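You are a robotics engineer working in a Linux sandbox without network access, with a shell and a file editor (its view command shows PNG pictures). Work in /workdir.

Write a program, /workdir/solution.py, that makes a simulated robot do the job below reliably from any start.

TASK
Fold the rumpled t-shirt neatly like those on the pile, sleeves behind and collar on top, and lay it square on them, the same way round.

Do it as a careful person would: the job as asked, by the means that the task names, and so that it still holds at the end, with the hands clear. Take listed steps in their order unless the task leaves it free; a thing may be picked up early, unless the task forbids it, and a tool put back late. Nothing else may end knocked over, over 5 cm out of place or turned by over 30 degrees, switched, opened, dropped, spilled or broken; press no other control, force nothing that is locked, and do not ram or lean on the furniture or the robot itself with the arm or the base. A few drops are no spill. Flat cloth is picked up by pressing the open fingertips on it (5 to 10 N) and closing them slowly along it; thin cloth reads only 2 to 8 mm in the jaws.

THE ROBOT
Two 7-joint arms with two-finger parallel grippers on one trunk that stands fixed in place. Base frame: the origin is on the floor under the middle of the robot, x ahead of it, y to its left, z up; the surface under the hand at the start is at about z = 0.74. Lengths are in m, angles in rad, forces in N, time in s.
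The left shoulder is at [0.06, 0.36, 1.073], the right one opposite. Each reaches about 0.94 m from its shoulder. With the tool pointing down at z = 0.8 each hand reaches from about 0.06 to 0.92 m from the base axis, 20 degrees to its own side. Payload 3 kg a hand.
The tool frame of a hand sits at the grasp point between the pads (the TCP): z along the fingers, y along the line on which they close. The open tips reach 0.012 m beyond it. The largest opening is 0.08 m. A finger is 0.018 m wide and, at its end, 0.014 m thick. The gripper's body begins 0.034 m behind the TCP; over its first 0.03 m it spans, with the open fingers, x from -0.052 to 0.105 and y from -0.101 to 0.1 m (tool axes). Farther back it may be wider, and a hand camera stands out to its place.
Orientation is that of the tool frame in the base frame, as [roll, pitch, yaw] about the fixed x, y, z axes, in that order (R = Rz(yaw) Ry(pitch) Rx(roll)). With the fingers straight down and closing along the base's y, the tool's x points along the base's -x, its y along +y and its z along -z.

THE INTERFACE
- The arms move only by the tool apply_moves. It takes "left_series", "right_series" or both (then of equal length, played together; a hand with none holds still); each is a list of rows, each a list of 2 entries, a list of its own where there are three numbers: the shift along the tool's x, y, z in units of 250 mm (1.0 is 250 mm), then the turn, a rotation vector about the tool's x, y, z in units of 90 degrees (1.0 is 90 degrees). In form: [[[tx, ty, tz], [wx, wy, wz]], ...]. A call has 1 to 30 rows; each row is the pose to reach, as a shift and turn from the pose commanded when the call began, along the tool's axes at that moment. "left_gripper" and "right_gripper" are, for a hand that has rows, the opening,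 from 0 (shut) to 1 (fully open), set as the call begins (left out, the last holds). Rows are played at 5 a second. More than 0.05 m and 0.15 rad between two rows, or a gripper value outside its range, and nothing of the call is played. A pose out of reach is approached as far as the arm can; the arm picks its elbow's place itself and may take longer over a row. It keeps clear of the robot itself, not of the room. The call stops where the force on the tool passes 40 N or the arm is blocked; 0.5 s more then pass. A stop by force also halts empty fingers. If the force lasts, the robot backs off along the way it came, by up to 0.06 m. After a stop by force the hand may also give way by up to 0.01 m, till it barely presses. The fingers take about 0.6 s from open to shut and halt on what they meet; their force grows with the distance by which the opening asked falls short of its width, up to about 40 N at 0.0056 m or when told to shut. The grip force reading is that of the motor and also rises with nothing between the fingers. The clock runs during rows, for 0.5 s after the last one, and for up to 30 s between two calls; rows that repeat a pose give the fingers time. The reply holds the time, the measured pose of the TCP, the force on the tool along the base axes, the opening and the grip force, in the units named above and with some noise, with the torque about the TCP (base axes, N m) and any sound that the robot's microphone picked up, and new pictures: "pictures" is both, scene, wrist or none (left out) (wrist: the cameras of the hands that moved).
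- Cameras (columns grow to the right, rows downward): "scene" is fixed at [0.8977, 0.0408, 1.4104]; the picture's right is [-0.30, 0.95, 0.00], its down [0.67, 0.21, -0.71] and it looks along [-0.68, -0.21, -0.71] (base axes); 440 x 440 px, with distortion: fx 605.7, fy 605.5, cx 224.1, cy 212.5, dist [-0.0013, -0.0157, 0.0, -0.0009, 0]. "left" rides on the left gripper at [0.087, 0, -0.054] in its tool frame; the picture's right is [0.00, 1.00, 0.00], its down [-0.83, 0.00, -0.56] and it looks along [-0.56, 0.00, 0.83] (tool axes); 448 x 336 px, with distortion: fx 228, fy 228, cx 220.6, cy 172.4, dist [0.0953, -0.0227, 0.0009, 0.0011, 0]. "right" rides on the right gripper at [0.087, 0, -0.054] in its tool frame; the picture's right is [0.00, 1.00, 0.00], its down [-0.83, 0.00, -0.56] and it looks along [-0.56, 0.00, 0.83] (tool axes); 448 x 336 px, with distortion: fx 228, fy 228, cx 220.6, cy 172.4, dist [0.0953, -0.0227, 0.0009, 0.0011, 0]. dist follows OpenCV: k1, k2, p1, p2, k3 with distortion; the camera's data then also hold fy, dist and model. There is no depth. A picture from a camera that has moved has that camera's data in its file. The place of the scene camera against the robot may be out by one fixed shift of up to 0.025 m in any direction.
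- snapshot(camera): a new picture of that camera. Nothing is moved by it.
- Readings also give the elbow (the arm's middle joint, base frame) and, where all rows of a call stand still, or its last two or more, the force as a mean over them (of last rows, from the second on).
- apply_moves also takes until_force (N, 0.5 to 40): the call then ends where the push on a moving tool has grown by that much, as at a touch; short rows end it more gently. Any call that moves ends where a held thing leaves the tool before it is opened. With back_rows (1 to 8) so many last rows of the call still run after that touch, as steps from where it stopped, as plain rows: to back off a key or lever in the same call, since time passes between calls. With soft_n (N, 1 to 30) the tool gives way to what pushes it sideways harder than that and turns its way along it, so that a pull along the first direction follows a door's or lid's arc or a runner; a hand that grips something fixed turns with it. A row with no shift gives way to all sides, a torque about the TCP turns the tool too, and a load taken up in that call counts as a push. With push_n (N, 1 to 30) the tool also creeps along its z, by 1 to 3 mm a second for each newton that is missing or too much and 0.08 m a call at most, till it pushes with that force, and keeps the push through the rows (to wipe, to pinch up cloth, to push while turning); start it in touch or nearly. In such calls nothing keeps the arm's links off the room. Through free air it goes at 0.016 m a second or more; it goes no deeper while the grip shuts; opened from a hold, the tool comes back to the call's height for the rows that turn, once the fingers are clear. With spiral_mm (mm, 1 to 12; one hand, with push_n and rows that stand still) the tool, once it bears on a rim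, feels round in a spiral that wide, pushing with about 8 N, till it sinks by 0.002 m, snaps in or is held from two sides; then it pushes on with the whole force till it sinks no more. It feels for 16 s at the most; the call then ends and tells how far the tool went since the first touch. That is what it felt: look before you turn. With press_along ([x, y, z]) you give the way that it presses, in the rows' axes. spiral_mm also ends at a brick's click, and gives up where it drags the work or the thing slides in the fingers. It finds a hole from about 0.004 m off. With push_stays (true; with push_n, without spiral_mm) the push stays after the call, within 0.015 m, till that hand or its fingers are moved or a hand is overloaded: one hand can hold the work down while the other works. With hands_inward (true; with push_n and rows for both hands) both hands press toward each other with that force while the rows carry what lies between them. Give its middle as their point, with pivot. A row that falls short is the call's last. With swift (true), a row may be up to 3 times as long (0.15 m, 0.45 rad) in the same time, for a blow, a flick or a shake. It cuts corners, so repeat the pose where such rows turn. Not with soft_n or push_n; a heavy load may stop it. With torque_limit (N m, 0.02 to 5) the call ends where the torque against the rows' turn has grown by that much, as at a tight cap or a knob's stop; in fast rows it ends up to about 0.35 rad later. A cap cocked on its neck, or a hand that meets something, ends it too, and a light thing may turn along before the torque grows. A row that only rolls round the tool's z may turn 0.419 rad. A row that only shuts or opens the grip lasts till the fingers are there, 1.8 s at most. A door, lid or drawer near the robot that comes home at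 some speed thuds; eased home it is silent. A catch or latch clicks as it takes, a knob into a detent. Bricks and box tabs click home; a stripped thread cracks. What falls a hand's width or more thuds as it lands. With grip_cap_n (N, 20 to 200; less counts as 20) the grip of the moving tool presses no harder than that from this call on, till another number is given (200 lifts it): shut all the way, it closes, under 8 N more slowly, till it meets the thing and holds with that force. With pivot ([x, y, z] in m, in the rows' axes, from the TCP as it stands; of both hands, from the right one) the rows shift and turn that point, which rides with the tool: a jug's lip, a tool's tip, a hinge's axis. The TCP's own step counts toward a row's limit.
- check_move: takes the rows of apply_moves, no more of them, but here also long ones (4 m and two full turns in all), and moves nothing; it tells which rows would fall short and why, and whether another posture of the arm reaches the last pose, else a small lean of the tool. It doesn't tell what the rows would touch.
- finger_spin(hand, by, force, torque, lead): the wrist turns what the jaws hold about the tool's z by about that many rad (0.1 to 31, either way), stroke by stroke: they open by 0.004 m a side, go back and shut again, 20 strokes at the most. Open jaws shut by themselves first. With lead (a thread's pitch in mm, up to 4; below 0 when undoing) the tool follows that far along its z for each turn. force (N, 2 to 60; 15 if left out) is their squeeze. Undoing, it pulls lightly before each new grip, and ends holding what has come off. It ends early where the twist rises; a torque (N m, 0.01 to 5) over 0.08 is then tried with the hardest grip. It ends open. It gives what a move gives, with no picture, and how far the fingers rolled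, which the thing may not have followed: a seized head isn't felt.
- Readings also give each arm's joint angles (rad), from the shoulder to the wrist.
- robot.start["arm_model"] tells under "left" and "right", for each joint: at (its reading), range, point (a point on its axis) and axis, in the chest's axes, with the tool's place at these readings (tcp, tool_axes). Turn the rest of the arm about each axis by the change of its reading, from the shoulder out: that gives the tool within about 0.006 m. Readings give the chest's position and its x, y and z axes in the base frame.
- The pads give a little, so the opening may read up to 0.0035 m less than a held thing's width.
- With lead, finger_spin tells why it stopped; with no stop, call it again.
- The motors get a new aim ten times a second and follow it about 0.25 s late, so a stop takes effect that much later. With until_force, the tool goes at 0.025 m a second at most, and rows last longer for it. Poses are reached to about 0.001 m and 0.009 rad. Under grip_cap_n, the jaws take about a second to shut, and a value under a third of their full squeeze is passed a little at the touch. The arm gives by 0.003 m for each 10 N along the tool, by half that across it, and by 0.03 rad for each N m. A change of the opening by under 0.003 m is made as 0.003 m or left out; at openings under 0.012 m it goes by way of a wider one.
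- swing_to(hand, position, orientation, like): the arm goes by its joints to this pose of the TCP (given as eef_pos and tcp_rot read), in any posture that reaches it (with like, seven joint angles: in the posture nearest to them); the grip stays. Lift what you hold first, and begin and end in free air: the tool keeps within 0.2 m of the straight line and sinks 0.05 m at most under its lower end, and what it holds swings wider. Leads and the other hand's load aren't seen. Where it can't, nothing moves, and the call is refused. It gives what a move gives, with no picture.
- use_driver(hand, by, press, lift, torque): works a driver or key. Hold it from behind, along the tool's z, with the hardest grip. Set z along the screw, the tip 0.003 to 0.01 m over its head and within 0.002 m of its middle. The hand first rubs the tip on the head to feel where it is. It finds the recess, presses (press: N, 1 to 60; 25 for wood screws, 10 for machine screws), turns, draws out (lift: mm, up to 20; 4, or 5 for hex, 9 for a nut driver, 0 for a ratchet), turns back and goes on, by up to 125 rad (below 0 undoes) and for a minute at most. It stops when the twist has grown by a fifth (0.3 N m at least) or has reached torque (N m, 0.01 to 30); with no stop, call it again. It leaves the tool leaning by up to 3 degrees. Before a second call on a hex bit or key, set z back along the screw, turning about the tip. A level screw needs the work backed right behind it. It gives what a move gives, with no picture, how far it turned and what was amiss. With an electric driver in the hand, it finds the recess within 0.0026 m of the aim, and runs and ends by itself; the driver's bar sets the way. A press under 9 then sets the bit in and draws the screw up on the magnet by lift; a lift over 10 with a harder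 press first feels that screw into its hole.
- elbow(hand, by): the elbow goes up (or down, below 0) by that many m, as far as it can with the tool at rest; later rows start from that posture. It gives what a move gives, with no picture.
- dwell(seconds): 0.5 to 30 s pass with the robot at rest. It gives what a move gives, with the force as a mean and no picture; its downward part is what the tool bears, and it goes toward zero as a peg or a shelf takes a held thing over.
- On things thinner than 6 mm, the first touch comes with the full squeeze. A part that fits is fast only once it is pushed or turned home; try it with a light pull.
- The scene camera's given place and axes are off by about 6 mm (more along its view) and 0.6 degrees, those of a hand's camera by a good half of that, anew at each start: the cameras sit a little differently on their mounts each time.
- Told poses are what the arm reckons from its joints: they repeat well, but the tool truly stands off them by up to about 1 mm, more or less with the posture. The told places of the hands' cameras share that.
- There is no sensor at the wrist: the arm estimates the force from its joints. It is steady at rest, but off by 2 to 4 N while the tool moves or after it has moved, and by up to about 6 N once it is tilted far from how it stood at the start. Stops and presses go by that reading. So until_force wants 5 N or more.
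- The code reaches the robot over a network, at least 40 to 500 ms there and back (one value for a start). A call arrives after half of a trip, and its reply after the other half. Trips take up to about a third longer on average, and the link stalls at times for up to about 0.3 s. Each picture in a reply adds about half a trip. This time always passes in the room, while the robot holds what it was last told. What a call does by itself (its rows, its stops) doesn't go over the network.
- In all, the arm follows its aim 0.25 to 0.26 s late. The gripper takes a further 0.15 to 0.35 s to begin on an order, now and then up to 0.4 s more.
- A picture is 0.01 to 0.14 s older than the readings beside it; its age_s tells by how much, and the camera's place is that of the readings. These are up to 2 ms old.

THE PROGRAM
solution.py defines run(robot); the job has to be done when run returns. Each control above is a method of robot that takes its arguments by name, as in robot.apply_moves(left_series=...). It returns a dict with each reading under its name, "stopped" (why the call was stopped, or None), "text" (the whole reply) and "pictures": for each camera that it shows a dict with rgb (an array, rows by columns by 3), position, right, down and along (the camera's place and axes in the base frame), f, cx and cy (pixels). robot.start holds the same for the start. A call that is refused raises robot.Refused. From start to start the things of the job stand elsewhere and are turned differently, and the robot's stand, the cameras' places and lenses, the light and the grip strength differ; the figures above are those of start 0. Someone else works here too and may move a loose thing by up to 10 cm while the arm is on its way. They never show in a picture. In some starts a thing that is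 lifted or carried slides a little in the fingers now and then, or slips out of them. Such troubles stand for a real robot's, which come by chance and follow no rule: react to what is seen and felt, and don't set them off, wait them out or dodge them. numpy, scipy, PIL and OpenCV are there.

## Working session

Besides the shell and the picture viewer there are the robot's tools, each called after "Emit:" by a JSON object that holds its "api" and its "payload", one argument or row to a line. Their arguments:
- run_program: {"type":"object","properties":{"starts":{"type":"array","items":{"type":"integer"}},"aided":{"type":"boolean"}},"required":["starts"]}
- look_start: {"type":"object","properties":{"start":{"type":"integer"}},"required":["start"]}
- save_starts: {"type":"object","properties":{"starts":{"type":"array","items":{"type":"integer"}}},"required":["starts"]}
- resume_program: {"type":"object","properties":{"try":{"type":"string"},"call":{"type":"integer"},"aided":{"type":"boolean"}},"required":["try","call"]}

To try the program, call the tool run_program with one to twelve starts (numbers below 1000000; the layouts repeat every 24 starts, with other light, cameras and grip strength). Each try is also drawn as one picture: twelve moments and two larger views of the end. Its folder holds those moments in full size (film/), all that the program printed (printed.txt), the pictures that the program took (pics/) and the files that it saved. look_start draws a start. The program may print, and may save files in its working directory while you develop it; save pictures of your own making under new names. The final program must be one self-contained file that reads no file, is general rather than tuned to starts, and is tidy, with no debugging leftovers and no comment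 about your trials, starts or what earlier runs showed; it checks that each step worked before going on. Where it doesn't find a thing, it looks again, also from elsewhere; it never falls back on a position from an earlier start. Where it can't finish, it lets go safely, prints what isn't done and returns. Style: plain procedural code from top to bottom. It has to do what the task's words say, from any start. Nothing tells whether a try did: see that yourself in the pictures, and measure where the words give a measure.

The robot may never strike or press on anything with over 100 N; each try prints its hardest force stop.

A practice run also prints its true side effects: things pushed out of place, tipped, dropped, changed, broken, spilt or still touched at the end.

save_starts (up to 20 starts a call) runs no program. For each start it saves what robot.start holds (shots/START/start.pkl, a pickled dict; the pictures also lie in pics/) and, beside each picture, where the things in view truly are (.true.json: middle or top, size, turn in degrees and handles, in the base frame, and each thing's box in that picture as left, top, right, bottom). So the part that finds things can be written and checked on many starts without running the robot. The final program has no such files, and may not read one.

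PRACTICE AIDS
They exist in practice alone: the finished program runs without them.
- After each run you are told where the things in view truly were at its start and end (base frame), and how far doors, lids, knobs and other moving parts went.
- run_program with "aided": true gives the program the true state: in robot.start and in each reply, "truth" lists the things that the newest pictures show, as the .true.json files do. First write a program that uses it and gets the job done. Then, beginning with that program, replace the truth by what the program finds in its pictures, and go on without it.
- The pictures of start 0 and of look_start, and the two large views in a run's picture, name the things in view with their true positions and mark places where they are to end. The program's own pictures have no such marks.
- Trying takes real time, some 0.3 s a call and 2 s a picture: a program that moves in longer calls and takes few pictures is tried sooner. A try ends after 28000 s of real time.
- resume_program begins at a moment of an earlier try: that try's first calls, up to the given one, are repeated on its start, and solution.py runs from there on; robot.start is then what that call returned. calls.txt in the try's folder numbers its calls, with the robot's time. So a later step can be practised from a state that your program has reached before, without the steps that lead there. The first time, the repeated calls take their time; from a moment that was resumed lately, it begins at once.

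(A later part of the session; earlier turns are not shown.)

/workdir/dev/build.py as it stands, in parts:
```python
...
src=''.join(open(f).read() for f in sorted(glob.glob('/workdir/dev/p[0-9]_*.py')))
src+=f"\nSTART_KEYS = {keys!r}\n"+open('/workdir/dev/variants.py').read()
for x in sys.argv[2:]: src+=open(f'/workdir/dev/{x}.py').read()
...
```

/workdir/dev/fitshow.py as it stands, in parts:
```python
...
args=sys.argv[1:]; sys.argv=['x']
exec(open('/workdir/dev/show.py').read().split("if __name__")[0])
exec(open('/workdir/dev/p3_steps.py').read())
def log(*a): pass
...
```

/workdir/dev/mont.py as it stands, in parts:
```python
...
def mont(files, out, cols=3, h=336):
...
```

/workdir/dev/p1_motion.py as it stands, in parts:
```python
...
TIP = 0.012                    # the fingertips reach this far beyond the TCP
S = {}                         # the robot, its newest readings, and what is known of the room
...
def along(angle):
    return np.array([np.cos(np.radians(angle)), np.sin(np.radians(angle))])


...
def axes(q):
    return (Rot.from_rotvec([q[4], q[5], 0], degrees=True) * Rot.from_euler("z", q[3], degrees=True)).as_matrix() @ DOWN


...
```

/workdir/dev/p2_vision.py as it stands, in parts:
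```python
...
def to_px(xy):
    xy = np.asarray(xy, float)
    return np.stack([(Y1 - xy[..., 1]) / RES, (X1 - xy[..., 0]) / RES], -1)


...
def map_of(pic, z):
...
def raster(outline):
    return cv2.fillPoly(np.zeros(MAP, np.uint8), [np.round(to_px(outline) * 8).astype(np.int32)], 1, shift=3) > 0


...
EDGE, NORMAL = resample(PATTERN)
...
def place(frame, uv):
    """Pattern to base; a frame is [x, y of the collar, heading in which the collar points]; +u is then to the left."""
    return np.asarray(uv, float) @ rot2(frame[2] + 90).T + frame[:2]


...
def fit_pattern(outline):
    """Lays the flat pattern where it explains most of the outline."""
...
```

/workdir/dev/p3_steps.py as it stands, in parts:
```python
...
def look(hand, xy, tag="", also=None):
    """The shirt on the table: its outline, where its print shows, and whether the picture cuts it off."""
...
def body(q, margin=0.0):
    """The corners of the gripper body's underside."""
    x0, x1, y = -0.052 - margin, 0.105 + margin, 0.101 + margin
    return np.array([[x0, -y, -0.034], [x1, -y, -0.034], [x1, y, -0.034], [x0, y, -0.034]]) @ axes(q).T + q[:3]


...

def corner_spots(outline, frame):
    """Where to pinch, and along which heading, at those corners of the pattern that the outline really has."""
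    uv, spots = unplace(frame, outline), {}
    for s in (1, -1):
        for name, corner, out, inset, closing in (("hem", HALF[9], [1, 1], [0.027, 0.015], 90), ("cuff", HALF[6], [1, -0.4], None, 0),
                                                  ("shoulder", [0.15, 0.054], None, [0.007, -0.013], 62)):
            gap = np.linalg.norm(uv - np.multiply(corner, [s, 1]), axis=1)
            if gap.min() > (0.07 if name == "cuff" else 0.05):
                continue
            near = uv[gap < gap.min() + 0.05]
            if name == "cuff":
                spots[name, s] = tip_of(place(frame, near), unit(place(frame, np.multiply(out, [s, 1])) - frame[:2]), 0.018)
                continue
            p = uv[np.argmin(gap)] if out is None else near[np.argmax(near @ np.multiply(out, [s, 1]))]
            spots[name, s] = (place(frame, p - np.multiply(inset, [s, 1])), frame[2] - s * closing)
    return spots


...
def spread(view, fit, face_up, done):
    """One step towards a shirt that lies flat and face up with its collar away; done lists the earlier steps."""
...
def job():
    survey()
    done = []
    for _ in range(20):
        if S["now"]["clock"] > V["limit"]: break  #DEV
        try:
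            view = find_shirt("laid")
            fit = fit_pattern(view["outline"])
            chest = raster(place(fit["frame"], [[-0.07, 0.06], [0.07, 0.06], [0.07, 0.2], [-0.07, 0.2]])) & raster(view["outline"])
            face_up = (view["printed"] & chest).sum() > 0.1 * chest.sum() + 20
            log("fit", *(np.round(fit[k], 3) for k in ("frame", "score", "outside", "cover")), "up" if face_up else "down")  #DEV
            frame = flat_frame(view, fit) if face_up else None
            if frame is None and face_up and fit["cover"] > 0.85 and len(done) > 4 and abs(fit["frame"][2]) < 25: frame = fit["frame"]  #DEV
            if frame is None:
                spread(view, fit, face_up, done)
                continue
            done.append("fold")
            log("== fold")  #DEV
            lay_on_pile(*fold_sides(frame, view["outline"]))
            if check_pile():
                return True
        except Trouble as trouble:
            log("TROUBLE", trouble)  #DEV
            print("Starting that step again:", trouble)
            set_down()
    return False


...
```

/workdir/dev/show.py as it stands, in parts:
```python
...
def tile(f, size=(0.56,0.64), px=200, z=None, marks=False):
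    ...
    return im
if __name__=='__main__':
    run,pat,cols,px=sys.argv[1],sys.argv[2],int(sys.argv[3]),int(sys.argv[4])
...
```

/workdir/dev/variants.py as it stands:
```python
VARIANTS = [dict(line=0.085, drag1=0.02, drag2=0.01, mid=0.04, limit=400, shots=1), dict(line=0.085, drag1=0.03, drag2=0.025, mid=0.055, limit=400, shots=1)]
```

View /workdir/tmp/m.png

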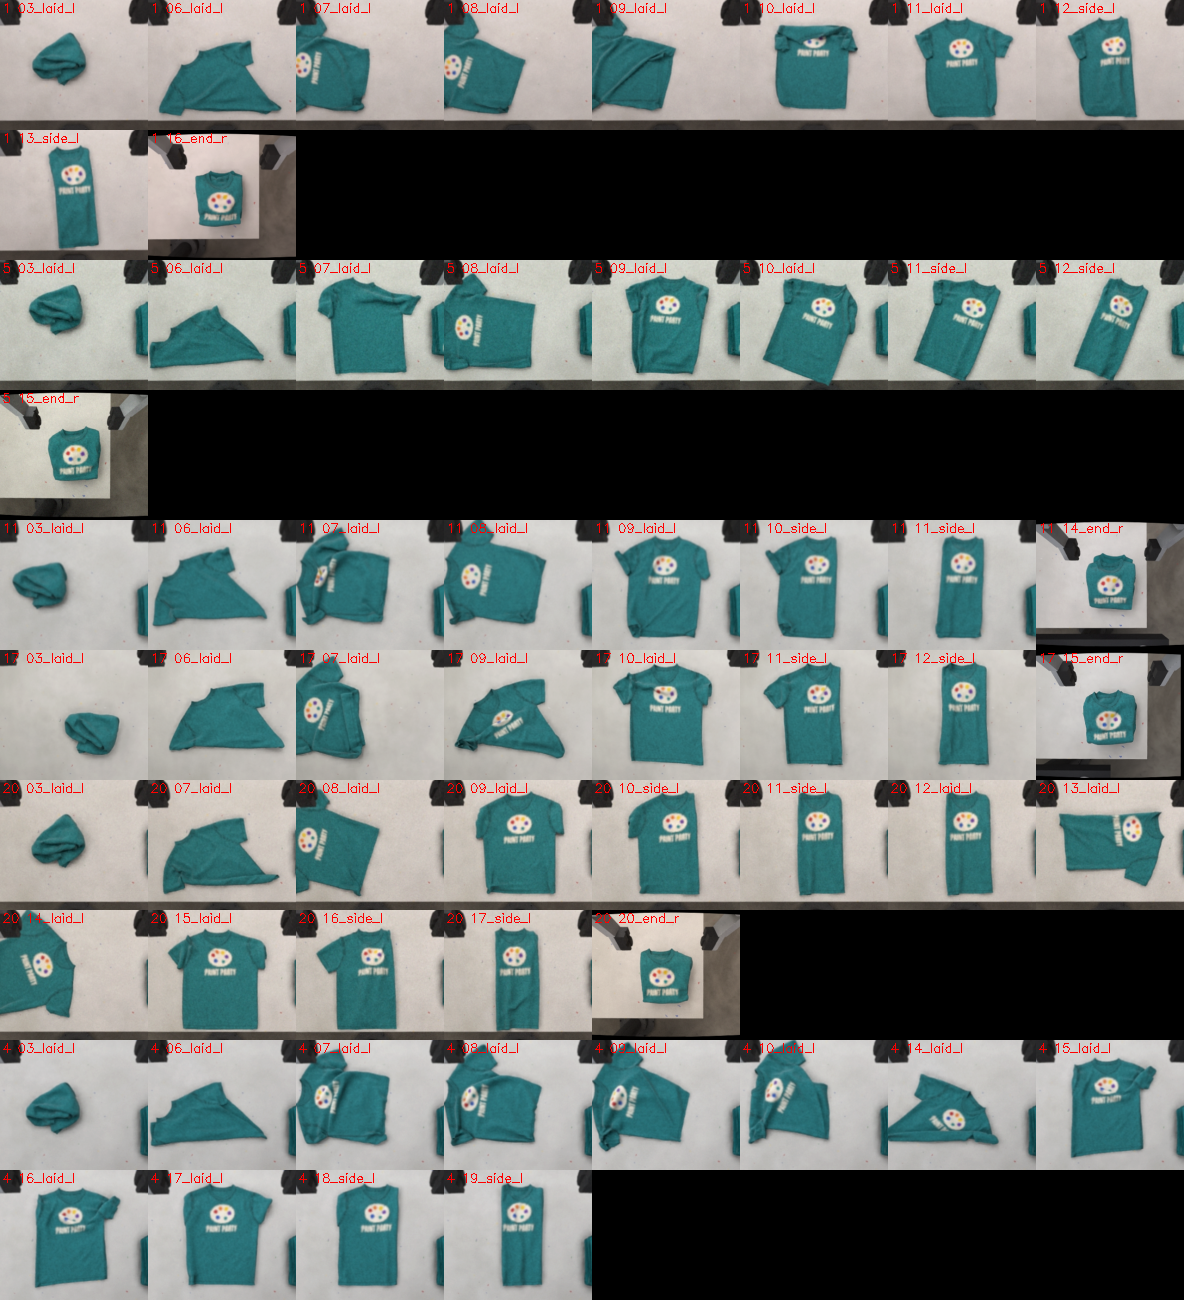

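```bash
cd /workdir; cat > dev/planshow.py <<'E'
import sys,glob,re,pickle,time
args=sys.argv[1:]; sys.argv=['x']
exec(open('/workdir/dev/show.py').read().split("if __name__")[0])
exec(open('/workdir/dev/p3_steps.py').read())
exec(open('/workdir/dev/variants.py').read()); V=VARIANTS[0]
LOG=[]
def log(*a): LOG.append(' '.join(map(str,a)))
class Stop(Exception): pass
def move(*a,**k): pass
def picture(*a): return p['pic']
def above_things(h): return 0
def pinch(poses,*a): raise Stop(poses)
ims=[]
for item in args[1].split(','):
    s,ns=item.split(':'); d=f'/workdir/runs/{args[0]}_start{s}'
    for n in ns.split('+'):
        f=glob.glob(f'{d}/{int(n):02d}_*.pkl')[0]
        p=pickle.load(open(f,'rb')); S.update(p['S']); top=map_of(p['pic'],0.744)
        view=look('left',[0.5,0]); o=view['outline']; fit=fit_pattern(o)
        up=shows_print(view,fit)
        im=top[:,:,::-1].copy()
        for q,off in zip(to_px(place(fit['frame'],EDGE)).astype(int),fit['off']): cv2.circle(im,tuple(map(int,q)),1,(0,255,0) if off<0.01 else (0,0,255),-1)
        for k,(xy,c) in corner_spots(o,fit['frame']).items(): cv2.line(im,*[tuple(map(int,to_px(xy+t*along(c)))) for t in (-.02,.02)],(255,0,255),2)
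        done=[]
        try: spread(view,fit,up,done)
        except Stop as e:
            for h,q in e.args[0].items():
                cv2.polylines(im,[to_px(body(q)[:,:2]).astype(np.int32)],True,(0,140,255) if h=='left' else (255,100,0),1)
                for t in (-.02,.02): cv2.circle(im,tuple(map(int,to_px(q[:2]+TIP*axes(q)[:2,2]+t*along(q[3]+90)))),3,(0,255,255),-1)
        except Trouble as e: done=[str(e)]
        c=to_px(o.mean(0)).astype(int)+200; im=np.pad(im,((200,200),(200,200),(0,0)))[c[1]-170:c[1]+170,c[0]-180:c[0]+180]
        px=int(args[3]) if len(args)>3 else 230
        im=cv2.resize(im,(px*18//17,px),interpolation=cv2.INTER_AREA)
        cv2.putText(im,f"{s}:{n} s{fit['score']:.2f} c{fit['cover']:.2f} {'up' if up else 'dn'} {done[0]}",(2,12),0,0.42,(0,0,255),1)
        ims.append(im)
mont(ims,'/workdir/tmp/m.png',int(args[2]),px)
E
python3 - <<'E'
s=open('/workdir/dev/p3_steps.py').read()
old=s[s.index("            chest = raster("):s.index("            log(\"fit\"")]
s=s.replace(old,"            face_up = shows_print(view, fit)\n")
s=s.replace("def corner_spots(",'''def shows_print(view, fit):
    chest = raster(place(fit["frame"], [[-0.07, 0.06], [0.07, 0.06], [0.07, 0.2], [-0.07, 0.2]])) & raster(view["outline"])
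    return (view["printed"] & chest).sum() > 0.1 * chest.sum() + 20


def corner_spots(''')
open('/workdir/dev/p3_steps.py','w').write(s)
E
for s in 0 3 6 14 18 13; do echo $s $(ls runs/017_start$s/*laid* | sed 's/.*\///; s/_.*//' | tr '\n' ' '); done
python3 dev/planshow.py 017 1:7+8+9,11:7,4:7+8+9,6:7+8,14:7+8,18:7+8,17:7,0:8 5; grep "pinch" runs/017_start0/log.txt | cut -c1-150 | sed -n '4,14p;24,36p'; grep "pinch" runs/017_start14/log.txt | cut -c1-150 | tail -6
```

```text
0 03 05 08 09 10 11 12 13 14 15 16 17 18 19
3 03 06 07 10 11 12 13 14 15 16
6 03 06 07 08 09 10 11 12 13 14 15 16 17 18
14 03 06 07 08 09 10 11 12 13 14 15 16 17 18 19
18 03 06 07 08 09 10 11 12 13 14 15 16 17 18
13 03 07 08 09 10 11 12 15 16
#19 through<pinch t=43.0/245 | r [0.493, -0.107, 0.773] [77, 0, 0] F[0.3, -0.2, 1.7] w=0.0451 g=0.1
#20 pinch<untangle t=44.5/259 | r [0.493, -0.107, 0.764] [77, 0, 0] F[0.2, -0.2, 2.1] w=0.0451 g=0.0
#21 pinch<untangle t=46.0/273 | r [0.493, -0.107, 0.762] [77, 0, 0] F[0.1, 0.5, 2.2] w=0.0 g=24.7
#22 through<pinch t=47.1/283 | r [0.493, -0.107, 0.772] [77, 0, 0] F[0.4, 0.5, 1.0] w=0.0455 g=0.1
#23 pinch<untangle t=48.6/298 | r [0.493, -0.107, 0.765] [77, 0, 0] F[-0.3, 0.0, 2.0] w=0.0455 g=0.1
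#24 pinch<untangle t=50.6/316 | r [0.493, -0.107, 0.763] [77, 0, 0] F[0.0, 1.0, 2.8] w=0.0 g=30.7
#30 through<pinch t=66.5/351 | l [0.482, 0.226, 0.782] [-38, 0, 0] F[-4.1, -0.3, 1.9] w=0.0451 g=0.2
#31 pinch<untangle t=68.0/365 | l [0.482, 0.226, 0.774] [-38, 0, 0] F[-2.6, 1.0, 2.7] w=0.0451 g=0.1
#32 pinch<untangle t=73.9/448 | l [0.482, 0.226, 0.763] [-38, 0, 0] F[-4.5, -0.8, 6.4] w=0.0057 g=5.3
#37 through<pinch t=88.3/593 | r [0.47, -0.072, 0.772] [70, 0, 0] F[-0.2, 0.1, 1.2] w=0.0451 g=0.1
#38 pinch<untangle t=89.8/608 | r [0.471, -0.072, 0.765] [70, 0, 0] F[0.6, 1.4, 2.7] w=0.0451 g=0.1
#58 pinch<untangle t=142.5/1061 | l [0.574, 0.17, 0.774] [-154, 0, 0] F[-3.5, 1.7, 3.1] w=0.0 g=28.6
#59 through<pinch t=143.6/1070 | l [0.574, 0.169, 0.782] [-154, 0, 0] F[-3.1, -0.4, 1.4] w=0.0453 g=0.0
#60 pinch<untangle t=145.1/1073 | l [0.574, 0.169, 0.776] [-154, 0, 0] F[-2.3, -1.5, 1.5] w=0.0453 g=0.0
#61 pinch<untangle t=146.8/1084 | l [0.574, 0.169, 0.773] [-154, 0, 0] F[-3.7, -1.1, 3.1] w=0.0 g=30.1
#67 through<pinch t=162.5/1111 | l [0.506, 0.186, 0.782] [-65, 0, 0] F[-5.2, 0.2, 2.5] w=0.0451 g=0.1
#68 pinch<untangle t=164.0/1112 | l [0.506, 0.186, 0.777] [-65, 0, 0] F[-5.4, 1.2, 3.7] w=0.0451 g=0.0
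#69 pinch<untangle t=165.4/1114 | l [0.506, 0.186, 0.776] [-65, 0, 0] F[-4.7, 1.6, 3.0] w=0.0 g=31.0
#70 through<pinch t=166.6/1115 | l [0.506, 0.187, 0.782] [-65, 0, 0] F[-4.5, 0.2, 3.5] w=0.0453 g=0.1
#71 pinch<untangle t=168.1/1117 | l [0.507, 0.187, 0.776] [-65, 0, 0] F[-1.5, 0.8, 1.3] w=0.0453 g=0.1
#72 pinch<untangle t=169.8/1119 | l [0.506, 0.187, 0.774] [-65, 0, 0] F[-1.9, -0.3, 1.5] w=0.0 g=21.8
#78 through<pinch t=185.3/1137 | l [0.571, 0.171, 0.782] [-116, 0, 0] F[-4.5, 2.4, 3.0] w=0.0451 g=0.1
#79 pinch<untangle t=186.8/1138 | l [0.571, 0.171, 0.775] [-116, 0, 0] F[-3.1, 0.2, 4.1] w=0.0451 g=0.1
#80 pinch<untangle t=188.3/1149 | l [0.571, 0.172, 0.774] [-116, 0, 0] F[-3.5, -0.2, 3.7] w=0.0 g=27.4
#175 through<pinch t=399.2/1995 | l [0.597, 0.377, 0.783] [-110, 0, 0] F[0.8, -0.7, -1.3] w=0.045 g=0.1
#176 pinch<untangle t=400.6/1999 | l [0.597, 0.377, 0.767] [-110, 0, 0] F[-1.3, 1.2, 1.8] w=0.045 g=0.0
#177 pinch<untangle t=402.3/2007 | l [0.597, 0.377, 0.765] [-110, 0, 0] F[-0.7, 1.7, -0.6] w=0.0 g=31.4
#178 through<pinch t=403.4/2010 | l [0.597, 0.377, 0.782] [-110, 0, 0] F[-1.0, -1.2, -1.9] w=0.0449 g=0.1
#179 pinch<untangle t=404.8/2016 | l [0.597, 0.377, 0.764] [-110, 0, 0] F[1.3, -0.3, -1.1] w=0.0449 g=0.0
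#180 pinch<untangle t=406.3/2026 | l [0.597, 0.377, 0.759] [-110, 0, 0] F[-0.5, -0.3, 1.0] w=0.0 g=27.4
```

View /workdir/tmp/m.png

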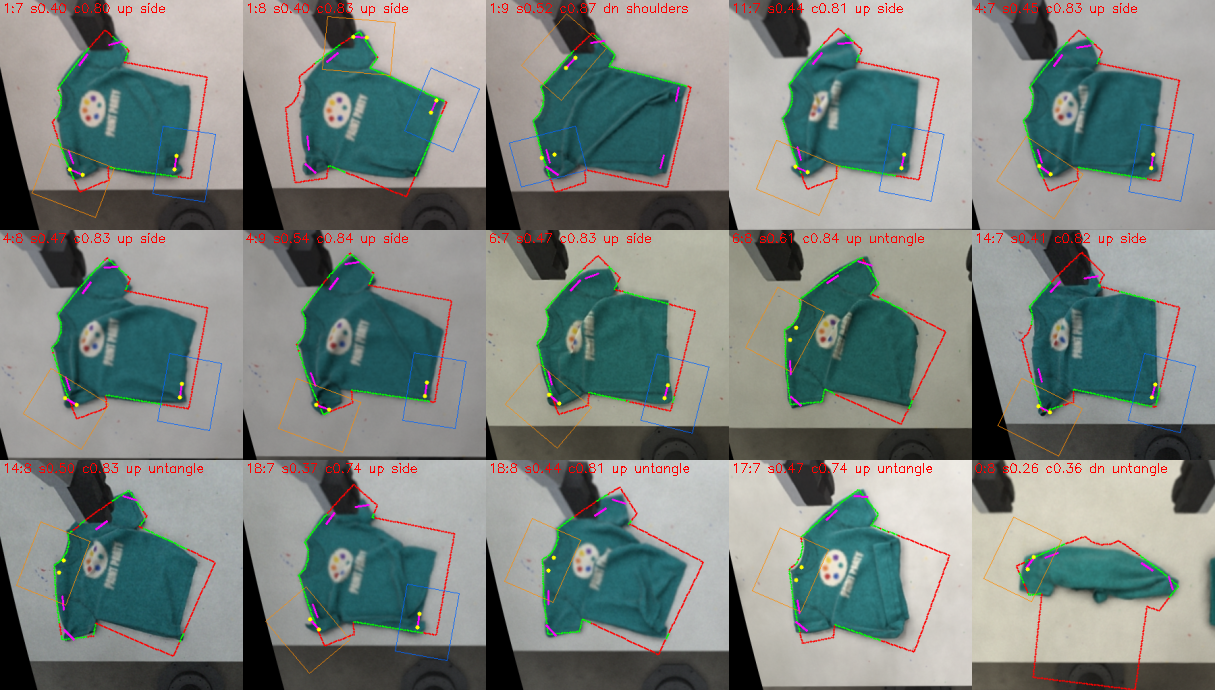

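```bash
cd /workdir; python3 dev/show.py 017 'hang|end' -4 290 1,5,11,17,20 0.36,0.38; for s in 1 5 11 17 20; do echo "-- $s"; grep -h -A2 "^strip" runs/017_start$s/log.txt | tr -d '\n' | sed 's/  */ /g'; echo; grep -h "^pile\|^end\|^short\|^flat" runs/017_start$s/log.txt | cut -c1-200;  grep -h "pinch<lay_on_pile\|through<lay_on" runs/017_start$s/log.txt | tail -4 | cut -c1-200 | sed 's/t=[0-9./]*//'; done
```

```text
-- 1
strip [0.816 0.021 6.609] neck off -0.001 misfit 0.0023 v [-0. 0.431] print at [-0.004 0.144] [[-0.079 -0.082 -0.083 -0.083 -0.082 -0.082 -0.08 -0.079 -0.078 -0.078 -0.078 -0.077]
pile {'middle': [0.584, -0.44], 'angle': 0.0, 'width': 0.18, 'length': 0.216, 'printed': [0.5459, -0.4394], 'print_area': 0.012, 'top': 0.8004}
flat? [0.81  0.023 3.996] 0.004 [0.428 0.421 0.417] [0.297 0.299 0.281] [0.031 0.023] 0.182 1.038 print at [-0.009  0.152]
pile {'middle': [0.5843, -0.4411], 'angle': 1.1935, 'width': 0.1798, 'length': 0.2176, 'printed': [0.5463, -0.4392], 'print_area': 0.012, 'top': 0.8004}
short 0.032
end uv [-0.084  0.019] [0.111 0.248] print off [-0.01   0.005] 1.0
#99 pinch<lay_on_pile  | l [0.585, 0.057, 0.758] [-83, -8, -1] F[-1.0, 0.5, 6.5] w=0.0061 g=30.5 | r [0.601, -0.065, 0.757] [97, 8, 1] F[-1.0, -0.9, 7.1] w=0.0039 g=39.0
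#100 through<lay_on_pile  | l [0.707, 0.074, 1.072] [-83, -8, -1] F[-0.7, 1.0, -0.1] w=0.006 g=29.4 | r [0.72, -0.051, 1.071] [97, 8, 2] F[-0.4, 0.6, -1.2] w=0.0039 g=38.8
#101 through<lay_on_pile  | l [0.653, -0.361, 1.053] [-89, -57, -25] F[-1.4, -1.8, -1.3] w=0.006 g=29.6 | r [0.661, -0.492, 1.061] [91, 8, 1] F[-3.3, 2.2, -0.3] w=0.0039 g=38.9
#103 through<lay_on_pile  | l [0.478, -0.368, 0.827] [-89, -26, 0] F[1.2, 1.1, 3.6] w=0.006 g=29.2 | r [0.48, -0.497, 0.828] [91, 8, 1] F[-1.7, 0.2, -0.1] w=0.0039 g=38.9
-- 5
strip [ 7.530e-01 -1.800e-02 -2.406e+01] neck off 0.007 misfit 0.002 v [-0.004 0.429] print at [-0.009 0.135] [[-0.093 -0.094 -0.096 -0.097 -0.101 -0.103 -0.105 -0.106 -0.107 -0.108 -0.108 -0.104]
pile {'middle': [0.536, -0.292], 'angle': 0.0, 'width': 0.18, 'length': 0.216, 'printed': [0.4995, -0.2902], 'print_area': 0.0111, 'top': 0.7973}
flat? [ 0.763  0.157 15.432] 0.005 [0.442 0.419 0.39 ] [0.313 0.3   0.263] [0.028 0.037] 0.144 1.025 print at [-0.054  0.152]
flat? [ 7.4700e-01 -5.0000e-03 -2.1331e+01] 0.004 [0.417 0.416 0.413] [0.302 0.306 0.306] [0.017 0.032] 0.166 1.029 print at [-0.006  0.131]
pile {'middle': [0.5372, -0.2942], 'angle': 1.1692, 'width': 0.1779, 'length': 0.2158, 'printed': [0.4999, -0.2912], 'print_area': 0.0112, 'top': 0.7973}
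short 0.0
end uv [-0.113  0.003] [0.11  0.228] print off [ 0.016 -0.008] 0.99
#90 pinch<lay_on_pile  | l [0.575, 0.132, 0.756] [-114, -7, 3] F[-0.6, 0.0, 7.2] w=0.0048 g=7.5 | r [0.512, -0.004, 0.757] [66, 7, -3] F[-0.6, 0.7, 6.9] w=0.0051 g=24.4
#91 through<lay_on_pile  | l [0.684, 0.087, 1.074] [-114, -7, 4] F[-1.0, -1.3, -0.6] w=0.0048 g=7.3 | r [0.621, -0.055, 1.075] [66, 7, -3] F[1.0, -2.4, -0.3] w=0.0051 g=23.9
#92 through<lay_on_pile  | l [0.646, -0.21, 1.055] [-89, -26, 0] F[-1.6, -0.3, -0.1] w=0.0045 g=7.2 | r [0.645, -0.369, 1.057] [91, 8, 0] F[-1.6, 0.0, -1.5] w=0.0048 g=23.4
#94 through<lay_on_pile  | l [0.44, -0.216, 0.824] [-89, -26, 0] F[0.3, -1.4, 1.9] w=0.0038 g=23.8 | r [0.441, -0.372, 0.824] [91, 8, 0] F[1.4, -1.9, 4.5] w=0.0051 g=24.3
-- 11
strip [ 0.755 0.161 -5.038] neck off -0.001 misfit 0.0021 v [0. 0.439] print at [-0.005 0.137] [[-0.087 -0.09 -0.092 -0.093 -0.096 -0.096 -0.097 -0.099 -0.102 -0.105 -0.105 -0.102]
pile {'middle': [0.432, -0.192], 'angle': 0.0, 'width': 0.18, 'length': 0.216, 'printed': [0.3949, -0.1908], 'print_area': 0.0113, 'top': 0.7915}
flat? [ 0.755  0.168 -2.965] 0.002 [0.419 0.43  0.432] [0.307 0.303 0.295] [0.016 0.026] 0.192 1.114 print at [0.003 0.145]
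pile {'middle': [0.432, -0.192], 'angle': 0.0, 'width': 0.18, 'length': 0.216, 'printed': [0.3948, -0.1906], 'print_area': 0.0113, 'top': 0.7915}
short 0.0
end uv [-0.106 -0.015] [0.104 0.225] print off [0.016 0.001] 0.99
#81 pinch<lay_on_pile  | l [0.536, 0.245, 0.758] [-95, -8, 1] F[-0.7, 0.6, 6.8] w=0.0044 g=36.0 | r [0.524, 0.103, 0.758] [85, 8, -1] F[0.4, -0.5, 7.7] w=0.0055 g=35.8
#82 through<lay_on_pile  | l [0.656, 0.235, 1.074] [-95, -8, 1] F[0.2, 0.8, -1.5] w=0.0044 g=35.6 | r [0.643, 0.09, 1.073] [85, 8, -1] F[0.2, 0.4, 0.0] w=0.0053 g=36.1
#83 through<lay_on_pile  | l [0.541, -0.117, 1.05] [-90, -26, 0] F[0.5, 0.2, 0.5] w=0.0044 g=36.1 | r [0.541, -0.265, 1.051] [90, 8, 0] F[0.5, 1.6, 0.9] w=0.0053 g=35.8
#85 through<lay_on_pile  | l [0.334, -0.117, 0.821] [-90, -26, -1] F[-5.8, 1.4, 18.6] w=0.0041 g=35.3 | r [0.338, -0.264, 0.821] [90, 5, 9] F[-3.6, -0.3, 18.1] w=0.0051 g=35.8
-- 17
strip [ 0.772 -0.009 -2.559] neck off -0.006 misfit 0.0028 v [-0. 0.439] print at [-0.004 0.148] [[-0.096 -0.097 -0.099 -0.1 -0.101 -0.103 -0.104 -0.107 -0.111 -0.114 -0.115 -0.119]
pile {'middle': [0.436, -0.495], 'angle': 0.0, 'width': 0.178, 'length': 0.216, 'printed': [0.3986, -0.4937], 'print_area': 0.0109, 'top': 0.8047}
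flat? [0.764 0.001 0.19 ] 0.003 [0.424 0.418 0.412] [0.306 0.306 0.306] [0.024 0.03 ] 0.194 1.044 print at [0.003 0.15 ]
pile {'middle': [0.436, -0.495], 'angle': 0.0, 'width': 0.178, 'length': 0.216, 'printed': [0.3987, -0.4937], 'print_area': 0.0109, 'top': 0.8047}
short 0.0
end uv [-0.107  0.017] [0.113 0.243] print off [-0.005  0.004] 0.96
#90 pinch<lay_on_pile  | l [0.55, 0.066, 0.758] [-92, -8, 0] F[-0.2, 1.6, 7.3] w=0.0062 g=25.4 | r [0.543, -0.083, 0.757] [87, 8, 0] F[0.5, -0.7, 6.4] w=0.0062 g=26.3
#91 through<lay_on_pile  | l [0.669, 0.06, 1.074] [-93, -8, 1] F[-0.3, -0.3, -2.1] w=0.0059 g=24.7 | r [0.664, -0.089, 1.074] [87, 8, 0] F[0.7, 0.8, -0.2] w=0.0059 g=27.1
#92 through<lay_on_pile  | l [0.541, -0.413, 1.058] [-90, -47, -13] F[-0.1, 0.9, -2.8] w=0.0059 g=24.8 | r [0.546, -0.569, 1.064] [90, 8, 0] F[-1.1, 0.4, 0.6] w=0.0059 g=26.9
#94 through<lay_on_pile  | l [0.339, -0.415, 0.829] [-90, -26, 0] F[0.9, -0.7, 1.3] w=0.0059 g=24.5 | r [0.34, -0.57, 0.832] [90, 8, 0] F[0.9, -0.8, 1.7] w=0.0059 g=26.7
-- 20
strip [ 0.789 -0.023 -2.426] neck off -0.017 misfit 0.0021 v [-0.001 0.444] print at [0.002 0.149] [[-0.095 -0.099 -0.1 -0.103 -0.104 -0.106 -0.107 -0.11 -0.112 -0.113 -0.118 -0.121]--strip [0.761 0.006 0.287] neck off -0.018 misfit 0.0023 v [0.002 0.434] print at [0.009 0.142] [[-0.088 -0.088 -0.09 -0.092 -0.094 -0.093 -0.093 -0.095 -0.093 -0.093 -0.093 -0.091]
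pile {'middle': [0.5323, -0.394], 'angle': 1.1935, 'width': 0.1775, 'length': 0.2137, 'printed': [0.4952, -0.391], 'print_area': 0.0116, 'top': 0.8003}
flat? [ 0.784 -0.004  0.909] 0.002 [0.43  0.428 0.423] [0.302 0.298 0.296] [0.018 0.029] 0.186 1.074 print at [0.001 0.155]
flat? [0.754 0.021 1.856] 0.002 [0.425 0.423 0.42 ] [0.318 0.32  0.32 ] [0.025 0.019] 0.206 1.031 print at [-0.006  0.14 ]
pile {'middle': [0.533, -0.392], 'angle': 0.0, 'width': 0.176, 'length': 0.214, 'printed': [0.4952, -0.391], 'print_area': 0.0116, 'top': 0.8003}
short 0.0
end uv [-0.106  0.013] [0.11  0.239] print off [0.007 0.018] 0.98
#126 pinch<lay_on_pile  | l [0.536, 0.074, 0.757] [-90, -8, 0] F[0.0, 2.9, 8.8] w=0.0067 g=21.4 | r [0.536, -0.069, 0.756] [90, 8, 0] F[1.2, -2.9, 6.7] w=0.0035 g=37.8
#127 through<lay_on_pile  | l [0.656, 0.077, 1.073] [-90, -8, 0] F[-1.5, 0.5, -0.8] w=0.0066 g=21.0 | r [0.656, -0.069, 1.075] [90, 8, 0] F[0.6, -1.9, 0.4] w=0.0035 g=38.4
#128 through<lay_on_pile  | l [0.639, -0.313, 1.055] [-90, -40, -11] F[-0.8, -0.3, 0.3] w=0.0066 g=20.8 | r [0.644, -0.465, 1.059] [90, 8, 0] F[0.1, -1.3, 0.0] w=0.0035 g=37.9
#130 through<lay_on_pile  | l [0.437, -0.314, 0.827] [-90, -26, 0] F[1.9, 1.5, 5.3] w=0.0067 g=21.7 | r [0.438, -0.466, 0.827] [90, 8, 0] F[0.1, -0.6, 1.0] w=0.0035 g=38.0
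```

View /workdir/tmp/m.png

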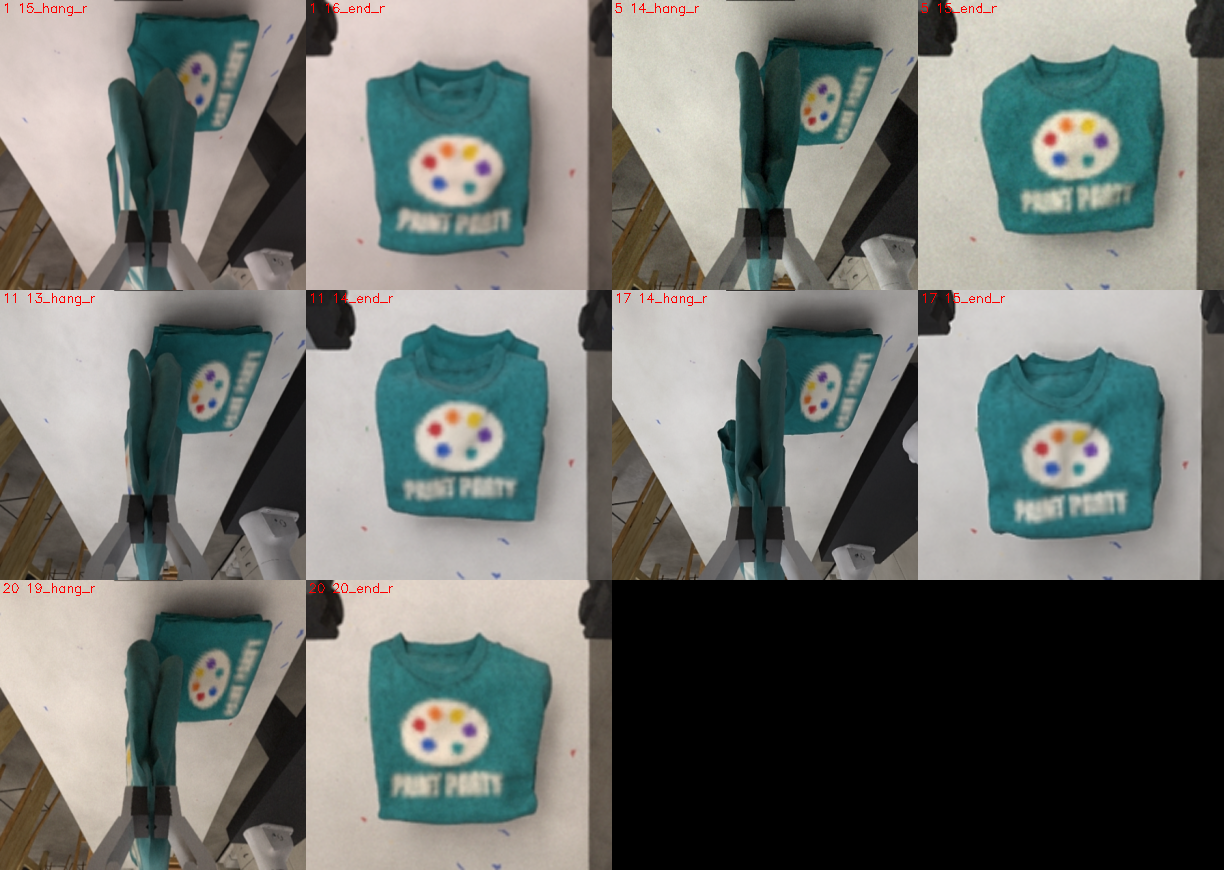

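```bash
cd /workdir; python3 - <<'E'
import sys,glob,re,pickle
sys.argv=['x']
exec(open('dev/show.py').read().split("if __name__")[0])
ims=[]
for s in (1,5,11,17,20,4,13):
    fs=sorted(glob.glob(f'runs/017_start{s}/*.pkl'))
    idx=[i for i,f in enumerate(fs) if 'side' in f and 'laid' in fs[i-1]]
    for i in idx:
        for f in fs[i-1:i+2]:
            if re.search('side|laid',f): ims.append(tile(f,(0.52,0.5),200))
        while len(ims)%3: ims.append(np.zeros_like(ims[0]))
mont(ims,'tmp/m.png',6,200)
E
for s in 1 5 11 17 20 4 13; do echo "-- $s $(head -1 runs/017_start$s/log.txt | cut -c22-56)"; grep -h -A1 "^edge" runs/017_start$s/log.txt | tr -d '\n' | sed 's/  */ /g; s/-0\./-./g'; echo; grep -h -A4 "^strip" runs/017_start$s/log.txt | grep -v "^#\|^strip\|^TRO" | tr -d '\n' | sed 's/  */ /g; s/0\././g'; echo;  grep -h "through<tuck" runs/017_start$s/log.txt | sed 's/F\[[^]]*\]//g; s/through<tuck t=[0-9./]*//' | cut -c1-150; done; grep -h SHORT runs/017_*/log.txt | cut -c1-330
```

```text
-- 1 5, 'drag1': 0.03, 'drag2': 0.025, '
edge [-.075 -.076 -.077 -.074 -.073 -.073 -.072 -.073 -.072 -.071 -.072 -.071] [ 0.813 -. 5.468]
 [[-.079 -.082 -.083 -.083 -.082 -.082 -.08 -.079 -.078 -.078 -.078 -.077] [ .09 .087 .083 .081 .08 .081 .083 .084 .085 .085 .087 .09 ]]
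#84  | l [0.773, -0.07, 0.761] [-174, 0, -22]  w=0.0031 g=39.8 | r [0.405, -0.108, 0.763] [6, 0, 0]  w=0.0022 g=30.9
#91  | l [0.766, 0.101, 0.759] [-174, 0, 0]  w=0.0032 g=31.4 | r [0.407, 0.061, 0.761] [6, 0, 0]  w=0.0036 g=37.9
-- 5 5, 'drag1': 0.02, 'drag2': 0.01, 'm
edge [-.084 -.085 -.086 -.087 -.089 -.09 -.09 -.091 -.091 -.091 -.09 -.087] [ 0.749 -.025 -22.006]
 [[-.093 -.094 -.096 -.097 -.101 -.103 -.105 -.106 -.107 -.108 -.108 -.104] [ .089 .088 .086 .085 .084 .085 .083 .082 .08 .08 .079 .076]]
#75  | l [0.685, -0.084, 0.76] [-202, 0, 0]  w=0.0042 g=6.9 | r [0.34, 0.055, 0.76] [-22, 0, 0]  w=0.0032 g=20.1
#82  | l [0.406, 0.212, 0.761] [-23, 0, 0]  w=0.0022 g=23.2 | r [0.731, 0.074, 0.762] [157, -6, -14]  w=0.0035 g=23.7
-- 11 5, 'drag1': 0.02, 'drag2': 0.01, 'm
edge [-.076 -.08 -.081 -.081 -.082 -.082 -.084 -.083 -.083 -.084 -.086 -.085] [ 0.755 0.149 -2.965]
 [[-.087 -.09 -.092 -.093 -.096 -.096 -.097 -.099 -.102 -.105 -.105 -.102] [ .086 .086 .085 .084 .083 .083 .082 .082 .083 .083 .084 .087]]
#66  | l [0.72, 0.08, 0.76] [-183, 1, 0]  w=0.0032 g=28.6 | r [0.35, 0.095, 0.76] [-4, 0, 0]  w=0.0037 g=15.0
#73  | l [0.719, 0.242, 0.76] [-184, 0, 0]  w=0.0032 g=29.5 | r [0.344, 0.268, 0.76] [-4, 0, 0]  w=0.003 g=35.4
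-- 17 5, 'drag1': 0.03, 'drag2': 0.025, '
edge [-.087 -.087 -.085 -.085 -.085 -.084 -.086 -.088 -.09 -.092 -.094 -.094] [ 0.769 -.023 0.19 ]
 [[-.096 -.097 -.099 -.1 -.101 -.103 -.104 -.107 -.111 -.114 -.115 -.119] [ .091 .091 .09 .087 .085 .084 .083 .083 .084 .086 .087 .086]]
#75  | l [0.727, -0.102, 0.761] [-180, -1, -12]  w=0.0034 g=21.3 | r [0.357, -0.105, 0.76] [0, 0, 0]  w=0.0028 g=35.4
#82  | l [0.356, 0.09, 0.76] [-2, 0, 0]  w=0.0028 g=23.9 | r [0.724, 0.08, 0.76] [179, 1, -7]  w=0.0034 g=27.0
-- 20 5, 'drag1': 0.03, 'drag2': 0.025, '
edge [-.086 -.091 -.093 -.094 -.094 -.093 -.093 -.096 -.096 -.097 -.099 -.099] [ 0.787 -.035 0.909]--edge [-.086 -.089 -.09 -.093 -.094 -.095 -.094 -.095 -.096 -.096 -.095 -.096] [ 0.758 -.002 1.856]
 [[-.095 -.099 -.1 -.103 -.104 -.106 -.107 -.11 -.112 -.113 -.118 -.121] [ .087 .088 .087 .085 .084 .083 .083 .082 .079 .078 .076 .073]]-- [[-.088 -.088 -.09 -.092 -.094 -.093 -.093 -.095 -.093 -.093 -.093 -.091] [ .09 .09 .088 .086 .088 .089 .089 .089 .089 .089 .087 .088]]
#65  | l [0.759, -0.107, 0.761] [-179, -2, -24]  w=0.0034 g=27.0 | r [0.376, -0.116, 0.762] [1, 0, 0]  w=0.0034 g=31.0
#72  | l [0.371, 0.07, 0.76] [-1, 0, 0]  w=0.0031 g=37.7 | r [0.745, 0.063, 0.76] [179, 1, -10]  w=0.0036 g=25.9
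#111  | l [0.723, -0.079, 0.76] [-178, -2, -6]  w=0.0034 g=26.5 | r [0.347, -0.098, 0.761] [2, 0, 0]  w=0.0027 g=5.3
#118  | l [0.344, 0.094, 0.761] [0, 0, 0]  w=0.0035 g=29.7 | r [0.719, 0.094, 0.76] [180, 1, -9]  w=0.0035 g=36.5
-- 4 5, 'drag1': 0.03, 'drag2': 0.025, '
edge [-.092 -.094 -.094 -.092 -.09 -.088 -.089 -.089 -.089 -.089 -.089 -.089] [ 0.764 0.099 -.293]
 [[-.073 -.072 -.068 -.067 -.063 -.062 -.06 -.057 -.055 -.054 -.052 -.051] [ .103 .105 .106 .106 -.031 .109 .11 .114 .115 .117 .116 .118]]
#131  | l [0.729, 0.023, 0.76] [-181, 0, 0]  w=0.0043 g=5.8 | r [0.352, 0.025, 0.76] [0, 0, 0]  w=0.0032 g=23.8
#138  | l [0.731, 0.196, 0.758] [-180, 0, 0]  w=0.0038 g=20.6 | r [0.348, 0.19, 0.761] [0, 0, 0]  w=0.0041 g=23.6
-- 13 5, 'drag1': 0.03, 'drag2': 0.025, '


#83  | l [0.764, 0.101, 0.906] [-176, 1, -18]  w=0.0031 g=29.7 | r [0.401, 0.061, 0.899] [4, 0, 0]  w=0.0026 g=42.3 SHORT None want {'left': [0.775, -
#83 through<tuck t=261.1/1936 | l [0.764, 0.101, 0.906] [-176, 1, -18] F[1.0, -0.8, 0.1] w=0.0031 g=29.7 | r [0.401, 0.061, 0.899] [4, 0, 0] F[-2.0, -0.2, 0.4] w=0.0026 g=42.3 SHORT None want {'left': [0.775, -0.067, 0.764, -176.338, -0.428, -20.418], 'right': [0.41, -0.089, 0.763, 3.471, -0.192, -0.241]} :: stops so far: 1, the
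#160 through<pinch t=394.4/1943 | l [0.786, 0.304, 0.962] [-120, 0, 1] F[-1.5, -1.4, 0.9] w=0.04 g=0.1 | r [0.503, 0.302, 0.958] [189, 10, -30] F[1.2, 0.6, -1.2] w=0.0395 g=0.0 SHORT None want {'left': [0.797, 0.32, 0.766, -126.772, 0.0, 0.0], 'right': [0.511, 0.354, 0.764, 199.228, 11.197, -32.103]} :: stops so far: 1, the hard
#113 through<pinch t=325.4/2532 | l [0.343, 0.268, 0.81] [7, 2, 6] F[0.8, -0.3, -1.6] w=0.04 g=0.1 | r [0.374, 0.014, 0.811] [186, 0, 0] F[0.3, -1.3, -1.3] w=0.0403 g=0.1 SHORT stopped in row 23 (left hand): the arm was blocked (arm near the robot's body); the commanded pose is now the measured one want {'left': [0.344, 0.265, 0
```

View /workdir/tmp/m.png

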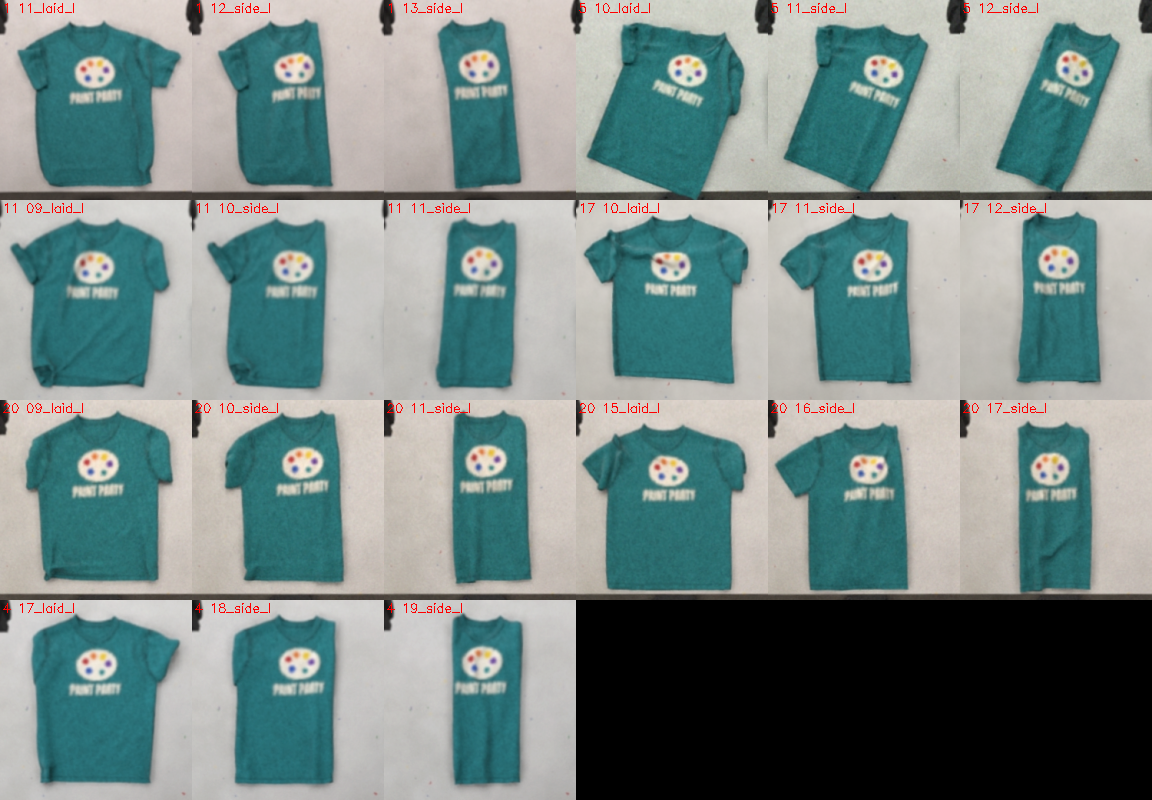

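```bash
cd /workdir; grep -h SHORT runs/017_start13/log.txt | cut -c300-800; grep -h SHORT runs/017_start18/log.txt | cut -c300-800; python3 - <<'E'
import sys,glob,re,pickle
sys.argv=['x']
exec(open('dev/show.py').read().split("if __name__")[0])
ims=[]
for s,ns in ((1,(10,11)),(5,(9,10)),(11,(9,)),(20,(9,)),(4,(15,16,17)),(13,(8,9,10,11,12,15)),):
    for n in ns: ims.append(tile(glob.glob(f'runs/017_start{s}/{n:02d}_*.pkl')[0],(0.54,0.56),240))
mont(ims,'tmp/m.png',5,240)
E
grep -h "^flat" runs/017_start{4,13}/log.txt | cut -c1-150; grep -h -B1 "^span" runs/017_start{1,20,11}/log.txt | grep -v "^--" | sed 's/\[[-0-9, ]*\] F/F/g' | cut -c1-190 | head -30
```

```text
0.241]} :: stops so far: 1, the hardest at 40 N
]} :: stops so far: 1, the hardest at 40 N
flat? [ 0.747  0.14  -0.124] 0.002 [0.393 0.401 0.413] [0.294 0.3   0.304] [0.019 0.023] 0.151 0.947 print at [0.002 0.138]
flat? [ 0.747  0.14  -0.107] 0.002 [0.393 0.401 0.413] [0.294 0.302 0.304] [0.017 0.023] 0.151 0.947 print at [0.002 0.138]
flat? [ 0.764  0.129 -0.303] 0.002 [0.428 0.426 0.427] [0.302 0.298 0.286] [0.02  0.021] 0.163 1.052 print at [-0.002  0.147]
flat? [ 0.813  0.014 -1.583] 0.006 [0.433 0.439 0.434] [0.3   0.296 0.268] [0.028 0.032] 0.181 0.993 print at [0.002 0.162]
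flat? [0.813 0.038 3.445] 0.004 [0.425 0.428 0.425] [0.309 0.311 0.315] [0.029 0.023] 0.182 1.016 print at [-0.001  0.15 ]
#31 lay<untangle t=83.1/721 | l [0.799, 0.269, 1.107] F[-0.7, -1.2, -0.8] w=0.0031 g=39.2 | r [0.797, -0.248, 1.109] F[-1.2, 1.5, -1.1] w=0.0032 g=39.3 touched
span 0.509 back 0.37
#40 lay<spread t=110.5/1034 | l [0.863, 0.352, 1.191] F[-1.4, 0.6, -1.2] w=0.0039 g=10.7 | r [0.86, 0.045, 1.183] F[-1.8, 0.8, 0.1] w=0.0037 g=9.6 free
span 0.302 back 0.44
#49 lay<spread t=140.7/1340 | l [0.865, 0.365, 1.185] F[-0.8, -3.8, -0.6] w=0.0065 g=20.3 | r [0.86, 0.03, 1.184] F[-1.3, 3.6, -0.2] w=0.0043 g=38.7 touched
span 0.323 back 0.44
#58 lay<spread t=168.8/1572 | l [0.865, 0.354, 1.185] F[-0.8, 0.1, -0.2] w=0.0043 g=9.1 | r [0.861, 0.041, 1.183] F[-2.9, 0.8, 0.0] w=0.0031 g=6.0 free
span 0.304 back 0.44
#67 lay<spread t=200.5/1773 | l [0.312, 0.151, 1.19] F[0.2, -4.8, -0.5] w=0.0037 g=14.6 | r [0.31, -0.151, 1.191] F[-0.2, 5.4, 0.7] w=0.0036 g=13.6 touched
span 0.294 back 0.45
#76 lay<spread t=230.6/1951 | l [0.877, 0.12, 1.204] F[-1.3, -4.0, 0.8] w=0.0041 g=39.1 | r [0.875, -0.117, 1.206] F[-1.6, 5.8, 0.8] w=0.0041 g=10.5 touched
span 0.228 back 0.47
#39 lay<untangle t=98.6/937 | l [0.79, 0.332, 1.108] F[-0.1, -2.4, 0.3] w=0.0028 g=37.5 | r [0.79, -0.217, 1.109] F[0.2, 2.3, 0.1] w=0.0029 g=38.0 free
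span 0.542 back 0.37
#48 lay<spread t=127.6/1219 | l [0.846, 0.354, 1.188] F[-1.0, 0.6, -0.4] w=0.0036 g=8.6 | r [0.843, 0.046, 1.183] F[-0.1, -2.6, 0.9] w=0.0029 g=37.9 free
span 0.298 back 0.45
#57 lay<spread t=159.2/1478 | l [0.826, 0.13, 1.209] F[0.5, -3.1, -0.8] w=0.0038 g=14.1 | r [0.83, -0.128, 1.205] F[-0.7, 1.6, 1.3] w=0.0039 g=13.7 touched
span 0.247 back 0.47
#85 lay<spread t=249.6/1950 | l [0.251, 0.216, 1.17] F[-1.0, -4.1, -1.2] w=0.0029 g=37.4 | r [0.252, -0.218, 1.171] F[0.3, 3.0, 0.1] w=0.0036 g=10.3 free
span 0.424 back 0.43
#94 lay<spread t=277.9/2102 | l [0.844, 0.365, 1.188] F[0.8, 0.9, -1.0] w=0.0042 g=9.4 | r [0.845, 0.032, 1.183] F[0.6, -1.3, 2.2] w=0.0036 g=14.1 free
span 0.329 back 0.45
#103 lay<spread t=305.7/2327 | l [0.259, 0.15, 1.188] F[-0.5, -5.7, 0.0] w=0.0032 g=38.2 | r [0.26, -0.151, 1.19] F[-0.2, 3.7, 0.4] w=0.0043 g=11.7 touched
span 0.293 back 0.45
#31 lay<untangle t=85.3/720 | l [0.791, 0.522, 1.109] F[0.9, -2.2, -0.8] w=0.0035 g=35.5 | r [0.788, -0.002, 1.106] F[1.0, 3.1, -0.7] w=0.0032 g=36.1 touched
span 0.515 back 0.37
#40 lay<spread t=114.2/965 | l [0.816, 0.436, 1.19] F[0.2, 0.1, 0.9] w=0.0039 g=9.6 | r [0.815, 0.114, 1.183] F[-0.3, 0.1, -0.7] w=0.0035 g=9.3 free
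span 0.319 back 0.42
#49 lay<spread t=146.4/1256 | l [0.819, 0.434, 1.189] F[0.4, -1.1, 1.0] w=0.0041 g=9.2 | r [0.814, 0.119, 1.183] F[0.2, 0.6, -0.9] w=0.0032 g=35.9 free
span 0.301 back 0.42
```

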